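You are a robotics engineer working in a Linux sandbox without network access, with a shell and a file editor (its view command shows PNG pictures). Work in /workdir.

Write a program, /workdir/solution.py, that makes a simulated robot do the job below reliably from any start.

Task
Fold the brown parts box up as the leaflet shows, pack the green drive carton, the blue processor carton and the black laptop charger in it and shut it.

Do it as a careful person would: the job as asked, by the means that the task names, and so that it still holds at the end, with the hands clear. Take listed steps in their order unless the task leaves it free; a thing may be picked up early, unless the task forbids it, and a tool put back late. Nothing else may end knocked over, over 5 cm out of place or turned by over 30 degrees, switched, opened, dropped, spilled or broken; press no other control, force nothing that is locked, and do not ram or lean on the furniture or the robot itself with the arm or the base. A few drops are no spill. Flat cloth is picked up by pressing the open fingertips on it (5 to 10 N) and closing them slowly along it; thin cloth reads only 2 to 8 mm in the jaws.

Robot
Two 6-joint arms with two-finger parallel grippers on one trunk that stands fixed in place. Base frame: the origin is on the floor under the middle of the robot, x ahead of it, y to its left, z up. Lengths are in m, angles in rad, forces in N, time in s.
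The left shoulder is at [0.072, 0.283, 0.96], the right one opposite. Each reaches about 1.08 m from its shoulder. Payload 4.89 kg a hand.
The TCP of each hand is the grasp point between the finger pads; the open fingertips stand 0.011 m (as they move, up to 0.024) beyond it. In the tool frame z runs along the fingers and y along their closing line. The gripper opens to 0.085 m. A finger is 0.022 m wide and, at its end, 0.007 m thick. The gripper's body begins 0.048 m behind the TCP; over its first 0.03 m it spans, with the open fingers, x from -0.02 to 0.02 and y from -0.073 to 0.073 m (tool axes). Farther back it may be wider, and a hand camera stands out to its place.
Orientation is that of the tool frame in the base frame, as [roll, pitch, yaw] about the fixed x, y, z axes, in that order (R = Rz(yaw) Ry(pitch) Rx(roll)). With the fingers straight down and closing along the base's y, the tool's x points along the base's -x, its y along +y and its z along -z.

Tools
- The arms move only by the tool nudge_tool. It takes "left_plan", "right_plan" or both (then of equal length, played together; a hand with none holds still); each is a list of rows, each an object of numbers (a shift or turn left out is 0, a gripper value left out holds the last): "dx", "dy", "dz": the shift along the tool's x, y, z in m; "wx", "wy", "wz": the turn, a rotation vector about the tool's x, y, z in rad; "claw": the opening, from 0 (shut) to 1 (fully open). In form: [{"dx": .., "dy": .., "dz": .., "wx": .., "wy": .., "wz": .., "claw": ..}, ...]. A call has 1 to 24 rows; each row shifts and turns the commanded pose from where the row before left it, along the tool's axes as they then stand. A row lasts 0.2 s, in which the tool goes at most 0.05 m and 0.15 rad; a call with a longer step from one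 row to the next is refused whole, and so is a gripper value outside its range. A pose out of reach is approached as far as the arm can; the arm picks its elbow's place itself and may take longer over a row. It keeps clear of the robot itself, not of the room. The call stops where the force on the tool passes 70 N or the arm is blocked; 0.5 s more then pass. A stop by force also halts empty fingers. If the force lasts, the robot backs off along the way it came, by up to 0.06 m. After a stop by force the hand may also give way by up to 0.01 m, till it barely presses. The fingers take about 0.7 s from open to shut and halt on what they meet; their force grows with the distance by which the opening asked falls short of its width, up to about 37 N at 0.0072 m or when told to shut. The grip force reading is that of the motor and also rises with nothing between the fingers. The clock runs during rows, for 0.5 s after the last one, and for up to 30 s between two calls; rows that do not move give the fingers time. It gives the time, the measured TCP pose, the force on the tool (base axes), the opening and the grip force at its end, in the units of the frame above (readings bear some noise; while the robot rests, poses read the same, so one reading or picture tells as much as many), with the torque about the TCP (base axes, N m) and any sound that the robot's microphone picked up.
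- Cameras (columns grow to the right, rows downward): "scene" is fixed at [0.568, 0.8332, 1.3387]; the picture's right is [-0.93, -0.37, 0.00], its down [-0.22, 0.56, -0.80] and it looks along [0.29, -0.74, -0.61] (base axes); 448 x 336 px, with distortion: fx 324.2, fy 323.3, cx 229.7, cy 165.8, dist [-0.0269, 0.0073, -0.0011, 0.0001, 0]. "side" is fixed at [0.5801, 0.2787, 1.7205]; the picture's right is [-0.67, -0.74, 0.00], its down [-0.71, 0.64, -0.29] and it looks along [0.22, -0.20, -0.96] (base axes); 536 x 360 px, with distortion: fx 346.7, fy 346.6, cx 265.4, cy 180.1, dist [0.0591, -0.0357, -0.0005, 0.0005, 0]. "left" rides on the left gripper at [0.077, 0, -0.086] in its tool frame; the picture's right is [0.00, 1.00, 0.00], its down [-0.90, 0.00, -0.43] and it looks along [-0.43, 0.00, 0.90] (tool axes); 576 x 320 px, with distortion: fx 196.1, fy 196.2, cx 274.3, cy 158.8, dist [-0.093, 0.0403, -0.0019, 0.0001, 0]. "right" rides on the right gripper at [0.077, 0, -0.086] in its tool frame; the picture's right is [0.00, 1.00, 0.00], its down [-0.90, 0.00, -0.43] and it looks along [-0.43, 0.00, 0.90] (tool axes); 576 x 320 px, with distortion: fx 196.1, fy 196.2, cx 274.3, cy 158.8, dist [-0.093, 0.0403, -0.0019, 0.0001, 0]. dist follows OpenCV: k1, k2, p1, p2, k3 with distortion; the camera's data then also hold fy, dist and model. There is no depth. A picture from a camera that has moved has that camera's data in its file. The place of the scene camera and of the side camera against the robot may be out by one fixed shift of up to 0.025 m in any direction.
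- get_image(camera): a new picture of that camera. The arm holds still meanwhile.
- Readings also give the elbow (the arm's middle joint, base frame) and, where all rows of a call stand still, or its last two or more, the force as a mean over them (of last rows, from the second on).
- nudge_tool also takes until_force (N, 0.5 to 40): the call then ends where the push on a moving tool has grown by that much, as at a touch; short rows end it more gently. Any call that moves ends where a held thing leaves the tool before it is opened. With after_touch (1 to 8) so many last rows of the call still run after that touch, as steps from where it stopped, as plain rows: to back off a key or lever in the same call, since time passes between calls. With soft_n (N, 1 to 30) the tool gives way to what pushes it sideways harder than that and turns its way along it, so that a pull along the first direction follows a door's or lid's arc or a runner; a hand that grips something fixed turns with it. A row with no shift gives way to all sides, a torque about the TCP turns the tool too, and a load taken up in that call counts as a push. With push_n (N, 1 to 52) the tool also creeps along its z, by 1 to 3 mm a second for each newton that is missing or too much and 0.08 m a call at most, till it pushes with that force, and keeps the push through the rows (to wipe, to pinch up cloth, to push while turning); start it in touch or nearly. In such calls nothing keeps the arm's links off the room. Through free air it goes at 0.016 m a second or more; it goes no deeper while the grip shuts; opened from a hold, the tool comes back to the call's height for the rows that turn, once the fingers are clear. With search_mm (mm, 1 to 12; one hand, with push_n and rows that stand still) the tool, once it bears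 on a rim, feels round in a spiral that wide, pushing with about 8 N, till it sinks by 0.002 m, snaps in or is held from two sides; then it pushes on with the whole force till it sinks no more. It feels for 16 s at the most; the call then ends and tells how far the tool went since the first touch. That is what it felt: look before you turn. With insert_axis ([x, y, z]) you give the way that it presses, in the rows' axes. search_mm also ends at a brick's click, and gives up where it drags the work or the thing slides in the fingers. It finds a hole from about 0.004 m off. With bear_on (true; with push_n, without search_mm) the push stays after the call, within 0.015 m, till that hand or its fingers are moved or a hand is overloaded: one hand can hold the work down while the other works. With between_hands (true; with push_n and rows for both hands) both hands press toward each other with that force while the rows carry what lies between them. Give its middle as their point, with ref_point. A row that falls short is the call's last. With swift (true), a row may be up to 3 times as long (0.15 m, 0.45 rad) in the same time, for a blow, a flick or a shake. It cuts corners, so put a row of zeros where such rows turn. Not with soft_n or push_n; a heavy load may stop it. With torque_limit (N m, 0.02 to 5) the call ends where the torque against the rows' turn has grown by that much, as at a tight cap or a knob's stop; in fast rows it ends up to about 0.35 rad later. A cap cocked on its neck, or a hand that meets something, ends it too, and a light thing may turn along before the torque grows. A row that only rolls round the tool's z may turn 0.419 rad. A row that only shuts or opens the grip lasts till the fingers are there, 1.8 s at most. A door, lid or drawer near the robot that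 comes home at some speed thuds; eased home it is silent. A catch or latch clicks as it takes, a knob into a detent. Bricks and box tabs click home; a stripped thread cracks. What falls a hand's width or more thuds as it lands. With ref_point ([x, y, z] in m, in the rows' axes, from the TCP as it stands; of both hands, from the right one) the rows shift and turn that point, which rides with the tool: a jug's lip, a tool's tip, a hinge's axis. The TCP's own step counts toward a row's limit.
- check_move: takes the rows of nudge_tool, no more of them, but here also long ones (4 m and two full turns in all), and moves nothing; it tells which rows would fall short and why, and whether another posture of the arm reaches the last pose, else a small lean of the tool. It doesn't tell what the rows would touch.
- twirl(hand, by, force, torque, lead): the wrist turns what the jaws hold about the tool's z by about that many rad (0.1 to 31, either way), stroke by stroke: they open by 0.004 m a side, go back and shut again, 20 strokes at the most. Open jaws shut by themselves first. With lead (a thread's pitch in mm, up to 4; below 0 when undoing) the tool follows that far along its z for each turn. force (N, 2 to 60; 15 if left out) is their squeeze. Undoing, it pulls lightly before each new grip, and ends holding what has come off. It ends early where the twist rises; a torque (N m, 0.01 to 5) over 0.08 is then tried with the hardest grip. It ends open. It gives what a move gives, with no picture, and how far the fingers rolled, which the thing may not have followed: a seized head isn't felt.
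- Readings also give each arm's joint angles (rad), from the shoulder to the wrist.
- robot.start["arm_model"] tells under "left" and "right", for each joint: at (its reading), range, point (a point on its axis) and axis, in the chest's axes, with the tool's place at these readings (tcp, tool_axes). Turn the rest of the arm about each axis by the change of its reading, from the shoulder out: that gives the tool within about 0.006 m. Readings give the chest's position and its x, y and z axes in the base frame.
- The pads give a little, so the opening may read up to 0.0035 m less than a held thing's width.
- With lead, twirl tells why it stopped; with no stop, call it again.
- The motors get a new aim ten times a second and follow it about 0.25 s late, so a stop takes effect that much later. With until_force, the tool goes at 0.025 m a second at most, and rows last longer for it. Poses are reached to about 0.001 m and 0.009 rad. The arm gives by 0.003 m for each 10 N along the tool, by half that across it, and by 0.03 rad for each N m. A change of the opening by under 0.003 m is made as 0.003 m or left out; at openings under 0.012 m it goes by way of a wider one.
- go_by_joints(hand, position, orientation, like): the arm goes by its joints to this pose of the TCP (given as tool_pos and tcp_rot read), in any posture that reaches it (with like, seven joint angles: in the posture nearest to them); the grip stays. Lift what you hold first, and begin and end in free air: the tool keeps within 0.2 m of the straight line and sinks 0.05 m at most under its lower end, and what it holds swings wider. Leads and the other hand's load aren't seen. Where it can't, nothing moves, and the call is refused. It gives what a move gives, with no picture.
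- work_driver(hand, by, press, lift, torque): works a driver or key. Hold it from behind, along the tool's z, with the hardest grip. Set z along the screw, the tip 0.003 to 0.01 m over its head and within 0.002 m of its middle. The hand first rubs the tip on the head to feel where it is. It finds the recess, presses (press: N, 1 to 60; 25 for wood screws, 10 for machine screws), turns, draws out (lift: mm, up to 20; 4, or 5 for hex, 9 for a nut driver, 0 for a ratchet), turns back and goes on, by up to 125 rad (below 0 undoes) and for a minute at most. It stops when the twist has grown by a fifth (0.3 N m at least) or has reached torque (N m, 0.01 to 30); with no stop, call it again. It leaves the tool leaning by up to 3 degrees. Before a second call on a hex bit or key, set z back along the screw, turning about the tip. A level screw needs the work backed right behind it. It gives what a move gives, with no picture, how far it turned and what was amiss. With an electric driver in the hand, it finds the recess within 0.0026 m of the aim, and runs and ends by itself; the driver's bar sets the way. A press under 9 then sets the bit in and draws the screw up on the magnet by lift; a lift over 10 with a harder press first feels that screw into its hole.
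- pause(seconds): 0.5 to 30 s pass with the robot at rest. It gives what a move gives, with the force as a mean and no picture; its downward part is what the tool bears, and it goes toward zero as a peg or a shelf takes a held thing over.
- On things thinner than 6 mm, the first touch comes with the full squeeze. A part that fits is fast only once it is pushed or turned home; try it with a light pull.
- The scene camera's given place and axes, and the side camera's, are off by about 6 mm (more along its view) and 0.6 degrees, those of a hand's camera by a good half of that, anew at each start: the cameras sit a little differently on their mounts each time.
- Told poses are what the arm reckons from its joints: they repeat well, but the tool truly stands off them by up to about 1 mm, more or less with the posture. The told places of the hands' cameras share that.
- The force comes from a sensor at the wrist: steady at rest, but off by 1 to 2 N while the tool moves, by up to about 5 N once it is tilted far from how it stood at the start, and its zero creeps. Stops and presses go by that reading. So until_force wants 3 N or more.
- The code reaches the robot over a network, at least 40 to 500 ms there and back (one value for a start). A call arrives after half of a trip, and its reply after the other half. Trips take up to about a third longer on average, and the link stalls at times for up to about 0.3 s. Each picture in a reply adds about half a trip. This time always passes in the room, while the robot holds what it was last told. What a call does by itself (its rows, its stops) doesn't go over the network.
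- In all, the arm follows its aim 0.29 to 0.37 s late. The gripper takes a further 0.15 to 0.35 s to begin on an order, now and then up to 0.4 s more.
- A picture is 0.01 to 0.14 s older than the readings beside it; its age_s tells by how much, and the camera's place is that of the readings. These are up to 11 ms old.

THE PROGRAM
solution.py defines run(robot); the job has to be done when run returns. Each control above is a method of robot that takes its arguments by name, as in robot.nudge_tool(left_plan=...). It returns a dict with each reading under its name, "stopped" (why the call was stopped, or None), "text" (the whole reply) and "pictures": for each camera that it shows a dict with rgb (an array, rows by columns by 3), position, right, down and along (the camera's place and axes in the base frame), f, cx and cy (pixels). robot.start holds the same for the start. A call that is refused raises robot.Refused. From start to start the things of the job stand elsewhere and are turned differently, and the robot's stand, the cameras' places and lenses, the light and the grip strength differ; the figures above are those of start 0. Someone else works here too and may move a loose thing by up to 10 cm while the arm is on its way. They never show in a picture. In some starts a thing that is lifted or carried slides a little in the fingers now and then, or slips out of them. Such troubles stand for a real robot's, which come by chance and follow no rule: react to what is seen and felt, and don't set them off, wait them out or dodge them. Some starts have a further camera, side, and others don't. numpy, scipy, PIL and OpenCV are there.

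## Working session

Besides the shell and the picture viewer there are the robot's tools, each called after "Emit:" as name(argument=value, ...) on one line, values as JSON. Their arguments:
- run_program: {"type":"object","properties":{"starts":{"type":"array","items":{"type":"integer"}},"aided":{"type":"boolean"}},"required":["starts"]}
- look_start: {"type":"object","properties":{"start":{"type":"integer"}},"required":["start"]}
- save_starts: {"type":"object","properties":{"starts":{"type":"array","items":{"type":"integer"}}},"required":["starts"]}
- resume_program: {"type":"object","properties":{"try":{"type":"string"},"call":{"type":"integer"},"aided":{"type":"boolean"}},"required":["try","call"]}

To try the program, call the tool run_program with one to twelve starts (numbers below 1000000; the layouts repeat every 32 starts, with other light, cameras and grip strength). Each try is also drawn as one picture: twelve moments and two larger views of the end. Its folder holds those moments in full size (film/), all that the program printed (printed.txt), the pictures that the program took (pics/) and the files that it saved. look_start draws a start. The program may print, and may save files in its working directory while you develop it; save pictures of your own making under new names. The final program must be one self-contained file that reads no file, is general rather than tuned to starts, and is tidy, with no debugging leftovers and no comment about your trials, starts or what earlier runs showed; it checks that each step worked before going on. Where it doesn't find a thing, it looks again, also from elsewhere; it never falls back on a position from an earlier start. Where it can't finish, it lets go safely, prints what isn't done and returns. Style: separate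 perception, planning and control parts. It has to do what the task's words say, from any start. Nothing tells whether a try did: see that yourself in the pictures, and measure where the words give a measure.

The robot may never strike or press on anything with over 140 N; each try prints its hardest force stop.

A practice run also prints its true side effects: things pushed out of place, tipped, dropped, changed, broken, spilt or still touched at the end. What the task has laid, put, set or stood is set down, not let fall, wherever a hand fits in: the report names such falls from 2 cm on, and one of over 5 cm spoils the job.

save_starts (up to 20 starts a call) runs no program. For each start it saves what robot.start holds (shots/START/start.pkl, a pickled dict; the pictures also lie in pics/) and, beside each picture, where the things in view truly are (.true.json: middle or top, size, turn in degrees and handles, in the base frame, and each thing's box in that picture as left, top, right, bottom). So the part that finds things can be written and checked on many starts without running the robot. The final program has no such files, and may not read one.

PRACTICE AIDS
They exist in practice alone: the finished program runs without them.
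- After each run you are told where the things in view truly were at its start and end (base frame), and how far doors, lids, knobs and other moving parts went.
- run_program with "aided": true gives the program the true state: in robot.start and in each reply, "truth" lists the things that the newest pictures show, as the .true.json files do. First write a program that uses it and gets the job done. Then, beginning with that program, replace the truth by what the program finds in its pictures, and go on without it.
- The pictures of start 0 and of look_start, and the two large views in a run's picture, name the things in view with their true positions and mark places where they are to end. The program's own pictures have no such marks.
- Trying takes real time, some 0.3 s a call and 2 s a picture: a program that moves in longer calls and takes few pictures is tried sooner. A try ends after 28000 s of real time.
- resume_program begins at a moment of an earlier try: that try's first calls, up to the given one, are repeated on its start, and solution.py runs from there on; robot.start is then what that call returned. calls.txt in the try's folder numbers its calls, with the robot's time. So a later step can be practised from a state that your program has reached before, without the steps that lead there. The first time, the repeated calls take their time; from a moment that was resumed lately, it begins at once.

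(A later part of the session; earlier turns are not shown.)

Emit:
run_program(starts=[0,1,5,13,22,28], aided=true)

```text
start 0: the program ran to its end; ended at 917 s after 368 calls; force stops 0; side effects: none; picture: runs/037_start0/film.png
truly, at the start (base frame, m): brown parts box middle [0.796, 0.176, 0.741], turned 11.0 degrees; green drive carton middle [0.782, -0.114, 0.749], turned 107.0 degrees; brown parts box inside top [0.796, 0.178, 0.743], turned 11.0 degrees; blue processor carton middle [0.646, -0.115, 0.75], turned 23.0 degrees; black laptop charger middle [0.927, -0.143, 0.753], turned -114.0 degrees; brown parts box left lid wing middle [0.654, 0.355, 0.741], turned to 0.0 degrees (shut 90.0, open 0.0); brown parts box left back ear middle [0.663, 0.254, 0.741], turned to 0.0 degrees (shut 90.0, open 0.0); large fan rotor middle [0.91, -0.38, 0.961], turned to 0.0 degrees (shut 0.0, open 360.0); large case fan middle [0.91, -0.38, 0.96], turned -90.0 degrees; brown parts box lid middle [0.759, 0.372, 0.741], turned to 0.0 degrees (shut 90.0, open 0.0); brown parts box left side middle [0.681, 0.154, 0.741], turned to 0.0 degrees (shut 90.0, open 0.0); brown parts box back wall middle [0.777, 0.277, 0.741], turned to -0.0 degrees (shut 90.0, open 0.0); brown parts box lid flap middle [0.742, 0.463, 0.741], turned to 0.0 degrees (shut 90.0, open 0.0); dirty fan middle [0.66, 0.56, 0.752], turned -90.0 degrees; brown parts box left front ear middle [0.701, 0.053, 0.741], turned to -0.0 degrees (shut 90.0, open 0.0); small fan rotor middle [0.91, -0.52, 0.961], turned to 0.0 degrees (shut 0.0, open 360.0)
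truly, at the end (base frame, m): brown parts box middle [0.688, 0.11, 0.741], turned 0.0 degrees; green drive carton middle [0.648, 0.112, 0.752], turned 90.0 degrees; brown parts box inside top [0.688, 0.112, 0.743], turned 0.0 degrees; blue processor carton middle [0.718, 0.142, 0.753], turned 90.0 degrees; black laptop charger middle [0.717, 0.08, 0.756], turned -1.0 degrees; brown parts box wall top middle [0.687, 0.036, 0.793], turned to 79.4 degrees (shut 90.0, open 0.0); brown parts box lid flap middle [0.687, 0.045, 0.772], turned to 87.5 degrees (shut 90.0, open 0.0); brown parts box inner wall middle [0.687, 0.04, 0.769], turned to 99.6 degrees (shut 90.0, open 0.0); brown parts box front wall middle [0.687, 0.033, 0.767], turned to 89.6 degrees (shut 90.0, open 0.0); brown parts box lid middle [0.688, 0.117, 0.793], turned to 92.1 degrees (shut 90.0, open 0.0); brown parts box left front ear middle [0.625, 0.037, 0.767], turned to 89.6 degrees (shut 90.0, open 0.0); brown parts box right front ear middle [0.749, 0.036, 0.766], turned to 89.6 degrees (shut 90.0, open 0.0); brown parts box right lid wing middle [0.775, 0.114, 0.773], turned to 88.6 degrees (shut 90.0, open 0.0); brown parts box left lid wing middle [0.6, 0.114, 0.773], turned to 88.5 degrees (shut 90.0, open 0.0); brown parts box right side middle [0.778, 0.11, 0.767], turned to 91.3 degrees (shut 90.0, open 0.0); brown parts box left side middle [0.596, 0.11, 0.767], turned to 90.2 degrees (shut 90.0, open 0.0)
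truly, parts that move: brown parts box left lid wing turns from 90 (shut) to 0 (open) degrees: 0 at the start, -4.5 to 148.2 on the way, 88.5 at the end; brown parts box left back ear turns from 90 (shut) to 0 (open) degrees: 0 at the start, -42.9 to 166.7 on the way, 88.9 at the end; large fan rotor turns from 0 (shut) to 360 (open) degrees: 0 at the start, 0 to 0 on the way, 0 at the end; brown parts box lid turns from 90 (shut) to 0 (open) degrees: 0 at the start, -0.7 to 92.2 on the way, 92.1 at the end; brown parts box left side turns from 90 (shut) to 0 (open) degrees: 0 at the start, -1.7 to 150.2 on the way, 90.2 at the end; brown parts box back wall turns from 90 (shut) to 0 (open) degrees: -0 at the start, -0 to 90.5 on the way, 90.4 at the end; brown parts box lid flap turns from 90 (shut) to 0 (open) degrees: 0 at the start, 0 to 136.1 on the way, 87.5 at the end; brown parts box left front ear turns from 90 (shut) to 0 (open) degrees: -0 at the start, -42.9 to 162.3 on the way, 89.6 at the end
Trying again, as the left hand cannot reach there.

start 1: the program ran to its end; ended at 509 s after 202 calls; force stops 0; side effects: none; picture: runs/037_start1/film.png
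truly, at the start (base frame, m): brown parts box middle [0.744, 0.273, 0.741], turned -20.0 degrees; green drive carton middle [0.823, -0.026, 0.749], turned 39.0 degrees; brown parts box inside top [0.745, 0.275, 0.743], turned -20.0 degrees; blue processor carton middle [0.633, 0.035, 0.75], turned -87.0 degrees; black laptop charger middle [0.95, -0.028, 0.753], turned 105.0 degrees; brown parts box left back ear middle [0.668, 0.408, 0.741], turned to 0.0 degrees (shut 90.0, open 0.0); brown parts box left side middle [0.634, 0.313, 0.741], turned to 0.0 degrees (shut 90.0, open 0.0); brown parts box back wall middle [0.779, 0.369, 0.741], turned to -0.0 degrees (shut 90.0, open 0.0); brown parts box left lid wing middle [0.712, 0.5, 0.741], turned to 0.0 degrees (shut 90.0, open 0.0); brown parts box lid middle [0.811, 0.461, 0.741], turned to 0.0 degrees (shut 90.0, open 0.0); brown parts box left front ear middle [0.599, 0.216, 0.741], turned to -0.0 degrees (shut 90.0, open 0.0); brown parts box front wall middle [0.71, 0.177, 0.741], turned to -0.0 degrees (shut 90.0, open 0.0); brown parts box right back ear middle [0.889, 0.329, 0.741], turned to 0.0 degrees (shut 90.0, open 0.0); brown parts box right side middle [0.854, 0.234, 0.741], turned to 0.0 degrees (shut 90.0, open 0.0); brown parts box wall top middle [0.7, 0.15, 0.741], turned to -0.0 degrees (shut 90.0, open 0.0); brown parts box right lid wing middle [0.913, 0.428, 0.741], turned to 0.0 degrees (shut 90.0, open 0.0)
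truly, at the end (base frame, m): brown parts box middle [0.632, 0.2, 0.741], turned -1.0 degrees; green drive carton middle [0.823, -0.026, 0.749], turned 39.0 degrees; brown parts box inside top [0.632, 0.202, 0.743], turned -1.0 degrees; blue processor carton middle [0.633, 0.035, 0.75], turned -87.0 degrees; black laptop charger middle [0.95, -0.028, 0.753], turned 105.0 degrees; brown parts box left back ear middle [0.57, 0.274, 0.767], turned to 90.0 degrees (shut 90.0, open 0.0); brown parts box left lid wing middle [0.529, 0.375, 0.822], turned to 0.0 degrees (shut 90.0, open 0.0); brown parts box wall top middle [0.63, 0.126, 0.793], turned to 80.3 degrees (shut 90.0, open 0.0); brown parts box inner wall middle [0.63, 0.13, 0.769], turned to 98.8 degrees (shut 90.0, open 0.0); brown parts box left side middle [0.541, 0.202, 0.767], turned to 90.6 degrees (shut 90.0, open 0.0); brown parts box front wall middle [0.63, 0.123, 0.767], turned to 89.5 degrees (shut 90.0, open 0.0); brown parts box right front ear middle [0.692, 0.125, 0.767], turned to 89.6 degrees (shut 90.0, open 0.0); brown parts box left front ear middle [0.568, 0.128, 0.767], turned to 89.6 degrees (shut 90.0, open 0.0); brown parts box right side middle [0.723, 0.198, 0.767], turned to 90.6 degrees (shut 90.0, open 0.0); brown parts box back wall middle [0.634, 0.296, 0.758], turned to 40.1 degrees (shut 90.0, open 0.0); brown parts box right back ear middle [0.696, 0.271, 0.767], turned to 90.9 degrees (shut 90.0, open 0.0)
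truly, parts that move: brown parts box left back ear turns from 90 (shut) to 0 (open) degrees: 0 at the start, -45.7 to 164.8 on the way, 90 at the end; brown parts box left side turns from 90 (shut) to 0 (open) degrees: 0 at the start, -2.5 to 150.9 on the way, 90.6 at the end; brown parts box back wall turns from 90 (shut) to 0 (open) degrees: -0 at the start, -0.1 to 86.9 on the way, 40.1 at the end; brown parts box left lid wing turns from 90 (shut) to 0 (open) degrees: 0 at the start, 0 to 0.1 on the way, 0 at the end; brown parts box lid turns from 90 (shut) to 0 (open) degrees: 0 at the start, -0.4 to 0.1 on the way, -0.3 at the end; brown parts box left front ear turns from 90 (shut) to 0 (open) degrees: -0 at the start, -45.7 to 163.1 on the way, 89.6 at the end; brown parts box front wall turns from 90 (shut) to 0 (open) degrees: -0 at the start, -0 to 90.6 on the way, 89.5 at the end; brown parts box right back ear turns from 90 (shut) to 0 (open) degrees: 0 at the start, -52.8 to 167.4 on the way, 90.9 at the end
Trying again, as the left hand cannot reach there.
Trying again, as the left hand cannot reach there.
STOPPED at 12 raise the back wall : the left hand cannot reach there

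start 5: the program ran to its end; ended at 997 s after 405 calls; force stops 0; side effects: none; picture: runs/037_start5/film.png
truly, at the start (base frame, m): brown parts box middle [0.77, 0.124, 0.741], turned -157.0 degrees; green drive carton middle [0.811, -0.252, 0.749], turned 66.0 degrees; brown parts box inside top [0.77, 0.122, 0.743], turned -157.0 degrees; blue processor carton middle [0.674, -0.224, 0.75], turned 155.0 degrees; black laptop charger middle [0.956, -0.229, 0.753], turned 14.0 degrees; brown parts box right front ear middle [0.622, 0.172, 0.741], turned to -0.0 degrees (shut 90.0, open 0.0); brown parts box right side middle [0.662, 0.078, 0.741], turned to 0.0 degrees (shut 90.0, open 0.0); brown parts box front wall middle [0.73, 0.218, 0.741], turned to -0.0 degrees (shut 90.0, open 0.0); brown parts box wall top middle [0.718, 0.244, 0.741], turned to -0.0 degrees (shut 90.0, open 0.0); brown parts box inner wall middle [0.707, 0.271, 0.741], turned to -0.0 degrees (shut 90.0, open 0.0); brown parts box right back ear middle [0.702, -0.016, 0.741], turned to 0.0 degrees (shut 90.0, open 0.0); large fan rotor middle [0.91, -0.48, 0.961], turned to 0.0 degrees (shut 0.0, open 360.0); large case fan middle [0.91, -0.48, 0.96], turned -90.0 degrees; brown parts box back wall middle [0.81, 0.03, 0.741], turned to -0.0 degrees (shut 90.0, open 0.0); brown parts box right lid wing middle [0.751, -0.104, 0.741], turned to 0.0 degrees (shut 90.0, open 0.0); brown parts box left front ear middle [0.837, 0.264, 0.741], turned to -0.0 degrees (shut 90.0, open 0.0)
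truly, at the end (base frame, m): brown parts box middle [0.686, 0.049, 0.741], turned 0.0 degrees; green drive carton middle [0.645, 0.051, 0.752], turned 90.0 degrees; brown parts box inside top [0.686, 0.051, 0.743], turned 0.0 degrees; blue processor carton middle [0.715, 0.082, 0.753], turned -180.0 degrees; black laptop charger middle [0.715, 0.021, 0.756], turned 180.0 degrees; brown parts box wall top middle [0.686, -0.025, 0.793], turned to 80.9 degrees (shut 90.0, open 0.0); brown parts box lid flap middle [0.686, -0.016, 0.773], turned to 87.6 degrees (shut 90.0, open 0.0); brown parts box front wall middle [0.686, -0.028, 0.767], turned to 89.5 degrees (shut 90.0, open 0.0); brown parts box inner wall middle [0.686, -0.021, 0.768], turned to 98.2 degrees (shut 90.0, open 0.0); brown parts box lid middle [0.686, 0.056, 0.793], turned to 92.0 degrees (shut 90.0, open 0.0); brown parts box left front ear middle [0.624, -0.025, 0.767], turned to 89.6 degrees (shut 90.0, open 0.0); brown parts box right front ear middle [0.748, -0.025, 0.767], turned to 89.6 degrees (shut 90.0, open 0.0); brown parts box left lid wing middle [0.599, 0.053, 0.774], turned to 88.2 degrees (shut 90.0, open 0.0); brown parts box right lid wing middle [0.774, 0.053, 0.774], turned to 88.8 degrees (shut 90.0, open 0.0); brown parts box left side middle [0.595, 0.049, 0.767], turned to 90.2 degrees (shut 90.0, open 0.0); brown parts box right side middle [0.778, 0.049, 0.767], turned to 90.5 degrees (shut 90.0, open 0.0)
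truly, parts that move: brown parts box right front ear turns from 90 (shut) to 0 (open) degrees: -0 at the start, -48.7 to 167.1 on the way, 89.6 at the end; brown parts box right side turns from 90 (shut) to 0 (open) degrees: 0 at the start, 0 to 151.8 on the way, 90.5 at the end; brown parts box front wall turns from 90 (shut) to 0 (open) degrees: -0 at the start, -0.1 to 90.8 on the way, 89.5 at the end; brown parts box wall top turns from 90 (shut) to 0 (open) degrees: -0 at the start, -0 to 98.6 on the way, 80.9 at the end; brown parts box inner wall turns from 90 (shut) to 0 (open) degrees: -0 at the start, -0 to 110.2 on the way, 98.2 at the end; brown parts box right back ear turns from 90 (shut) to 0 (open) degrees: 0 at the start, -48.6 to 166.4 on the way, 90.1 at the end; large fan rotor turns from 0 (shut) to 360 (open) degrees: 0 at the start, 0 to 0 on the way, 0 at the end; brown parts box back wall turns from 90 (shut) to 0 (open) degrees: -0 at the start, -0 to 90.5 on the way, 90.5 at the end

start 13: the program ran to its end; ended at 275 s after 117 calls; force stops 0; side effects: none; picture: runs/037_start13/film.png
truly, at the start (base frame, m): brown parts box middle [0.77, 0.171, 0.741], turned -38.0 degrees; green drive carton middle [0.912, -0.074, 0.749], turned -28.0 degrees; brown parts box inside top [0.771, 0.173, 0.743], turned -38.0 degrees; blue processor carton middle [0.672, -0.025, 0.75], turned -38.0 degrees; black laptop charger middle [0.706, -0.123, 0.753], turned 149.0 degrees; brown parts box left back ear middle [0.739, 0.323, 0.741], turned to 0.0 degrees (shut 90.0, open 0.0); brown parts box left lid wing middle [0.809, 0.397, 0.741], turned to 0.0 degrees (shut 90.0, open 0.0); large fan rotor middle [0.96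, -0.33, 0.961], turned to 0.0 degrees (shut 0.0, open 360.0); large case fan middle [0.96, -0.33, 0.96], turned -90.0 degrees; brown parts box left side middle [0.677, 0.243, 0.741], turned to 0.0 degrees (shut 90.0, open 0.0); brown parts box inner wall middle [0.673, 0.045, 0.741], turned to -0.0 degrees (shut 90.0, open 0.0); brown parts box wall top middle [0.69, 0.067, 0.741], turned to -0.0 degrees (shut 90.0, open 0.0); brown parts box right front ear middle [0.801, 0.019, 0.741], turned to -0.0 degrees (shut 90.0, open 0.0); brown parts box back wall middle [0.832, 0.253, 0.741], turned to -0.0 degrees (shut 90.0, open 0.0); dirty fan middle [0.71, 0.61, 0.752], turned -90.0 degrees; brown parts box lid middle [0.892, 0.33, 0.741], turned to 0.0 degrees (shut 90.0, open 0.0)
truly, at the end (base frame, m): brown parts box middle [0.681, 0.221, 0.742], turned 1.0 degrees; green drive carton middle [0.912, -0.074, 0.749], turned -28.0 degrees; brown parts box inside top [0.681, 0.223, 0.743], turned 1.0 degrees; blue processor carton middle [0.672, -0.025, 0.75], turned -38.0 degrees; brown parts box left back ear middle [0.615, 0.293, 0.769], turned to 91.4 degrees (shut 90.0, open 0.0); brown parts box right front ear middle [0.789, 0.124, 0.766], turned to -30.0 degrees (shut 90.0, open 0.0); brown parts box right back ear middle [0.744, 0.291, 0.768], turned to 97.4 degrees (shut 90.0, open 0.0); brown parts box left side middle [0.588, 0.22, 0.767], turned to 85.9 degrees (shut 90.0, open 0.0); brown parts box back wall middle [0.679, 0.323, 0.742], turned to -0.0 degrees (shut 90.0, open 0.0); brown parts box right side middle [0.773, 0.222, 0.767], turned to 87.6 degrees (shut 90.0, open 0.0); brown parts box front wall middle [0.682, 0.119, 0.742], turned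 to 0.0 degrees (shut 90.0, open 0.0); brown parts box left front ear middle [0.578, 0.119, 0.766], turned to -22.3 degrees (shut 90.0, open 0.0); brown parts box lid middle [0.678, 0.42, 0.742], turned to 0.0 degrees (shut 90.0, open 0.0); brown parts box wall top middle [0.683, 0.09, 0.742], turned to 0.1 degrees (shut 90.0, open 0.0); brown parts box inner wall middle [0.683, 0.062, 0.742], turned to -0.0 degrees (shut 90.0, open 0.0); brown parts box left lid wing middle [0.572, 0.422, 0.742], turned to 0.0 degrees (shut 90.0, open 0.0)
truly, parts that move: brown parts box left back ear turns from 90 (shut) to 0 (open) degrees: 0 at the start, -43.2 to 167.7 on the way, 91.4 at the end; brown parts box left lid wing turns from 90 (shut) to 0 (open) degrees: 0 at the start, 0 to 0 on the way, 0 at the end; large fan rotor turns from 0 (shut) to 360 (open) degrees: 0 at the start, 0 to 0 on the way, 0 at the end; brown parts box left side turns from 90 (shut) to 0 (open) degrees: 0 at the start, -2.1 to 150.3 on the way, 85.9 at the end; brown parts box inner wall turns from 90 (shut) to 0 (open) degrees: -0 at the start, -0 to -0 on the way, -0 at the end; brown parts box wall top turns from 90 (shut) to 0 (open) degrees: -0 at the start, -0 to 0.1 on the way, 0.1 at the end; brown parts box right front ear turns from 90 (shut) to 0 (open) degrees: -0 at the start, -55.6 to -0 on the way, -30 at the end; brown parts box back wall turns from 90 (shut) to 0 (open) degrees: -0 at the start, -0 to -0 on the way, -0 at the end
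Trying again, as the right hand cannot reach there.
Trying again, as the right hand cannot reach there.
STOPPED at 6 fold in the far front ear : the right hand cannot reach there

start 22: the program ran to its end; ended at 888 s after 355 calls; force stops 0; side effects: none; picture: runs/037_start22/film.png
truly, at the start (base frame, m): brown parts box middle [0.798, 0.018, 0.741], turned 9.0 degrees; green drive carton middle [0.859, -0.237, 0.749], turned 29.0 degrees; brown parts box inside top [0.797, 0.019, 0.743], turned 9.0 degrees; blue processor carton middle [0.74, -0.237, 0.75], turned -58.0 degrees; black laptop charger middle [0.968, -0.248, 0.753], turned 83.0 degrees; brown parts box left lid wing middle [0.661, 0.201, 0.741], turned to 0.0 degrees (shut 90.0, open 0.0); brown parts box left back ear middle [0.666, 0.1, 0.741], turned to 0.0 degrees (shut 90.0, open 0.0); brown parts box left side middle [0.682, 0.0, 0.741], turned to 0.0 degrees (shut 90.0, open 0.0); brown parts box lid middle [0.767, 0.215, 0.741], turned to 0.0 degrees (shut 90.0, open 0.0); brown parts box lid flap middle [0.752, 0.306, 0.741], turned to 0.0 degrees (shut 90.0, open 0.0); brown parts box back wall middle [0.782, 0.119, 0.741], turned to -0.0 degrees (shut 90.0, open 0.0); dirty fan middle [0.71, 0.46, 0.752], turned -90.0 degrees; brown parts box left front ear middle [0.698, -0.102, 0.741], turned to -0.0 degrees (shut 90.0, open 0.0)
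truly, at the end (base frame, m): brown parts box middle [0.736, 0.052, 0.741], turned 0.0 degrees; green drive carton middle [0.693, 0.055, 0.752], turned 90.0 degrees; brown parts box inside top [0.736, 0.053, 0.743], turned 0.0 degrees; blue processor carton middle [0.764, 0.086, 0.753], turned 0.0 degrees; black laptop charger middle [0.763, 0.022, 0.756], turned -180.0 degrees; brown parts box wall top middle [0.735, -0.022, 0.793], turned to 76.8 degrees (shut 90.0, open 0.0); brown parts box lid flap middle [0.736, -0.014, 0.772], turned to 87.6 degrees (shut 90.0, open 0.0); brown parts box inner wall middle [0.735, -0.018, 0.769], turned to 102.2 degrees (shut 90.0, open 0.0); brown parts box front wall middle [0.735, -0.025, 0.767], turned to 89.6 degrees (shut 90.0, open 0.0); brown parts box lid middle [0.736, 0.059, 0.793], turned to 92.1 degrees (shut 90.0, open 0.0); brown parts box right front ear middle [0.798, -0.022, 0.767], turned to 89.6 degrees (shut 90.0, open 0.0); brown parts box left front ear middle [0.674, -0.021, 0.766], turned to 89.6 degrees (shut 90.0, open 0.0); brown parts box left lid wing middle [0.649, 0.056, 0.774], turned to 89.1 degrees (shut 90.0, open 0.0); brown parts box right lid wing middle [0.823, 0.055, 0.774], turned to 88.3 degrees (shut 90.0, open 0.0); brown parts box left side middle [0.645, 0.052, 0.767], turned to 91.2 degrees (shut 90.0, open 0.0); brown parts box right side middle [0.827, 0.051, 0.767], turned to 90.3 degrees (shut 90.0, open 0.0)
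truly, parts that move: brown parts box left lid wing turns from 90 (shut) to 0 (open) degrees: 0 at the start, -4.7 to 149.1 on the way, 89.1 at the end; brown parts box left back ear turns from 90 (shut) to 0 (open) degrees: 0 at the start, -45.9 to 166 on the way, 89.5 at the end; brown parts box left side turns from 90 (shut) to 0 (open) degrees: 0 at the start, -2.2 to 151 on the way, 91.2 at the end; brown parts box lid turns from 90 (shut) to 0 (open) degrees: 0 at the start, -0.6 to 92.2 on the way, 92.1 at the end; brown parts box lid flap turns from 90 (shut) to 0 (open) degrees: 0 at the start, 0 to 136.1 on the way, 87.6 at the end; brown parts box back wall turns from 90 (shut) to 0 (open) degrees: -0 at the start, -0 to 90.5 on the way, 90.5 at the end; brown parts box left front ear turns from 90 (shut) to 0 (open) degrees: -0 at the start, -45.9 to 162.8 on the way, 89.6 at the end; brown parts box wall top turns from 90 (shut) to 0 (open) degrees: -0 at the start, -0 to 98.6 on the way, 76.8 at the end

start 28: the program ran to its end; ended at 895 s after 369 calls; force stops 0; side effects: none; picture: runs/037_start28/film.png
truly, at the start (base frame, m): brown parts box middle [0.766, 0.15, 0.741], turned 49.0 degrees; green drive carton middle [0.832, -0.1, 0.749], turned 173.0 degrees; brown parts box inside top [0.764, 0.151, 0.743], turned 49.0 degrees; blue processor carton middle [0.659, -0.111, 0.75], turned -19.0 degrees; black laptop charger middle [0.933, -0.162, 0.753], turned -111.0 degrees; brown parts box lid flap middle [0.546, 0.342, 0.741], turned to -0.0 degrees (shut 90.0, open 0.0); brown parts box lid middle [0.616, 0.281, 0.741], turned to -0.0 degrees (shut 90.0, open 0.0); brown parts box left lid wing middle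 [0.543, 0.203, 0.741], turned to 0.0 degrees (shut 90.0, open 0.0); brown parts box right lid wing middle [0.683, 0.363, 0.741], turned to 0.0 degrees (shut 90.0, open 0.0); brown parts box back wall middle [0.689, 0.217, 0.741], turned to -0.0 degrees (shut 90.0, open 0.0); brown parts box left back ear middle [0.612, 0.129, 0.741], turned to 0.0 degrees (shut 90.0, open 0.0); brown parts box right back ear middle [0.766, 0.305, 0.741], turned to 0.0 degrees (shut 90.0, open 0.0); large fan rotor middle [0.91, -0.38, 0.961], turned to 0.0 degrees (shut 0.0, open 360.0); large case fan middle [0.91, -0.38, 0.96], turned -90.0 degrees; dirty fan middle [0.66, 0.56, 0.752], turned -90.0 degrees; brown parts box left side middle [0.689, 0.061, 0.741], turned to 0.0 degrees (shut 90.0, open 0.0)
truly, at the end (base frame, m): brown parts box middle [0.687, 0.111, 0.741], turned 0.0 degrees; green drive carton middle [0.645, 0.114, 0.752], turned -90.0 degrees; brown parts box inside top [0.687, 0.113, 0.743], turned 0.0 degrees; blue processor carton middle [0.716, 0.145, 0.753], turned 0.0 degrees; black laptop charger middle [0.716, 0.083, 0.756], turned -1.0 degrees; brown parts box wall top middle [0.687, 0.038, 0.793], turned to 80.2 degrees (shut 90.0, open 0.0); brown parts box lid flap middle [0.687, 0.046, 0.772], turned to 87.4 degrees (shut 90.0, open 0.0); brown parts box front wall middle [0.687, 0.034, 0.767], turned to 89.5 degrees (shut 90.0, open 0.0); brown parts box inner wall middle [0.687, 0.041, 0.769], turned to 98.9 degrees (shut 90.0, open 0.0); brown parts box lid middle [0.687, 0.118, 0.793], turned to 92.3 degrees (shut 90.0, open 0.0); brown parts box right front ear middle [0.749, 0.038, 0.767], turned to 89.6 degrees (shut 90.0, open 0.0);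 brown parts box left front ear middle [0.625, 0.038, 0.767], turned to 89.6 degrees (shut 90.0, open 0.0); brown parts box right lid wing middle [0.775, 0.115, 0.773], turned to 88.1 degrees (shut 90.0, open 0.0); brown parts box left lid wing middle [0.6, 0.115, 0.773], turned to 89.2 degrees (shut 90.0, open 0.0); brown parts box right side middle [0.778, 0.111, 0.767], turned to 90.5 degrees (shut 90.0, open 0.0); brown parts box left side middle [0.596, 0.112, 0.767], turned to 90.7 degrees (shut 90.0, open 0.0)
truly, parts that move: brown parts box lid flap turns from 90 (shut) to 0 (open) degrees: -0 at the start, -0 to 137.6 on the way, 87.4 at the end; brown parts box lid turns from 90 (shut) to 0 (open) degrees: -0 at the start, -0.8 to 92.5 on the way, 92.3 at the end; brown parts box left lid wing turns from 90 (shut) to 0 (open) degrees: 0 at the start, -4.2 to 149.3 on the way, 89.2 at the end; brown parts box right lid wing turns from 90 (shut) to 0 (open) degrees: 0 at the start, 0 to 147.1 on the way, 88.1 at the end; brown parts box back wall turns from 90 (shut) to 0 (open) degrees: -0 at the start, -0.1 to 90.5 on the way, 90.3 at the end; brown parts box left back ear turns from 90 (shut) to 0 (open) degrees: 0 at the start, -48.9 to 162.9 on the way, 87.9 at the end; brown parts box right back ear turns from 90 (shut) to 0 (open) degrees: 0 at the start, -49.5 to 167.7 on the way, 90.4 at the end; large fan rotor turns from 0 (shut) to 360 (open) degrees: 0 at the start, 0 to 0 on the way, 0 at the end
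```

```bash
cd /workdir && ls dev dev/src && wc -l dev/src/* && dev/sum 037
```

```text
dev:
build.py
cols.py
e.py
exp.py
kin.py
last
lay.py
off.py
rect.py
show.py
spy.py
src
sum
t_survey.py
t_survey2.py
t_things.py
v.py
xlib.py

dev/src:
1_shapes.py
2_perception.py
3_planning.py
4_control.py
5_job.py
  180 dev/src/1_shapes.py
  426 dev/src/2_perception.py
  406 dev/src/3_planning.py
  173 dev/src/4_control.py
  552 dev/src/5_job.py
 1737 total
-- runs/037_start0: 0@0 1@6 2@56 3@104 4@154 5@172 6@191 7@233 8@251 9@288 10@312 11@364 12@392 13@468 14@519 15@561 16@613 17@647 18@711 19@744 20@832 21@848 == end t=917 Ls=90 Rs=91 Lfe=90 Rfe=90 Lbe=89 Rbe=90 fw=90 wt=79 iw=100 bw=90 lid=92 flap=88 Lw=88 Rw=89 
192:!! Trying again, as the left hand cannot reach there.
-- runs/037_start1: 0@0 1@6 2@76 3@124 4@168 5@187 6@205 7@243 8@261 9@299 10@324 11@365 12@394 
189:!! Trying again, as the left hand cannot reach there.
205:!! Trying again, as the left hand cannot reach there.
221:!! STOPPED at 12 raise the back wall : the left hand cannot reach there
-- runs/037_start13: 0@0 1@6 2@76 3@124 4@168 5@191 6@209 
103:!! Trying again, as the right hand cannot reach there.
112:!! Trying again, as the right hand cannot reach there.
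121:!! STOPPED at 6 fold in the far front ear : the right hand cannot reach there
-- runs/037_start22: 0@0 1@7 2@55 3@104 4@157 5@175 6@194 7@232 8@250 9@288 10@312 11@366 12@394 13@430 14@481 15@525 16@576 17@611 18@679 19@712 20@802 21@818 == end t=888 Ls=91 Rs=90 Lfe=90 Rfe=90 Lbe=90 Rbe=91 fw=90 wt=77 iw=102 bw=90 lid=92 flap=88 Lw=89 Rw=88 
-- runs/037_start28: 0@0 1@6 2@76 3@124 4@168 5@187 6@205 7@242 8@260 9@297 10@321 11@367 12@395 13@430 14@481 15@523 16@573 17@607 18@692 19@723 20@810 21@826 == end t=895 Ls=91 Rs=90 Lfe=90 Rfe=90 Lbe=88 Rbe=90 fw=90 wt=80 iw=99 bw=90 lid=92 flap=87 Lw=89 Rw=88 
-- runs/037_start5: 0@0 1@7 2@184 3@234 4@280 5@298 6@318 7@357 8@375 9@413 10@439 11@481 12@510 13@548 14@600 15@644 16@697 17@733 18@801 19@835 20@908 21@924 == end t=996 Ls=90 Rs=90 Lfe=90 Rfe=90 Lbe=90 Rbe=90 fw=90 wt=81 iw=98 bw=90 lid=92 flap=88 Lw=88 Rw=89 
```

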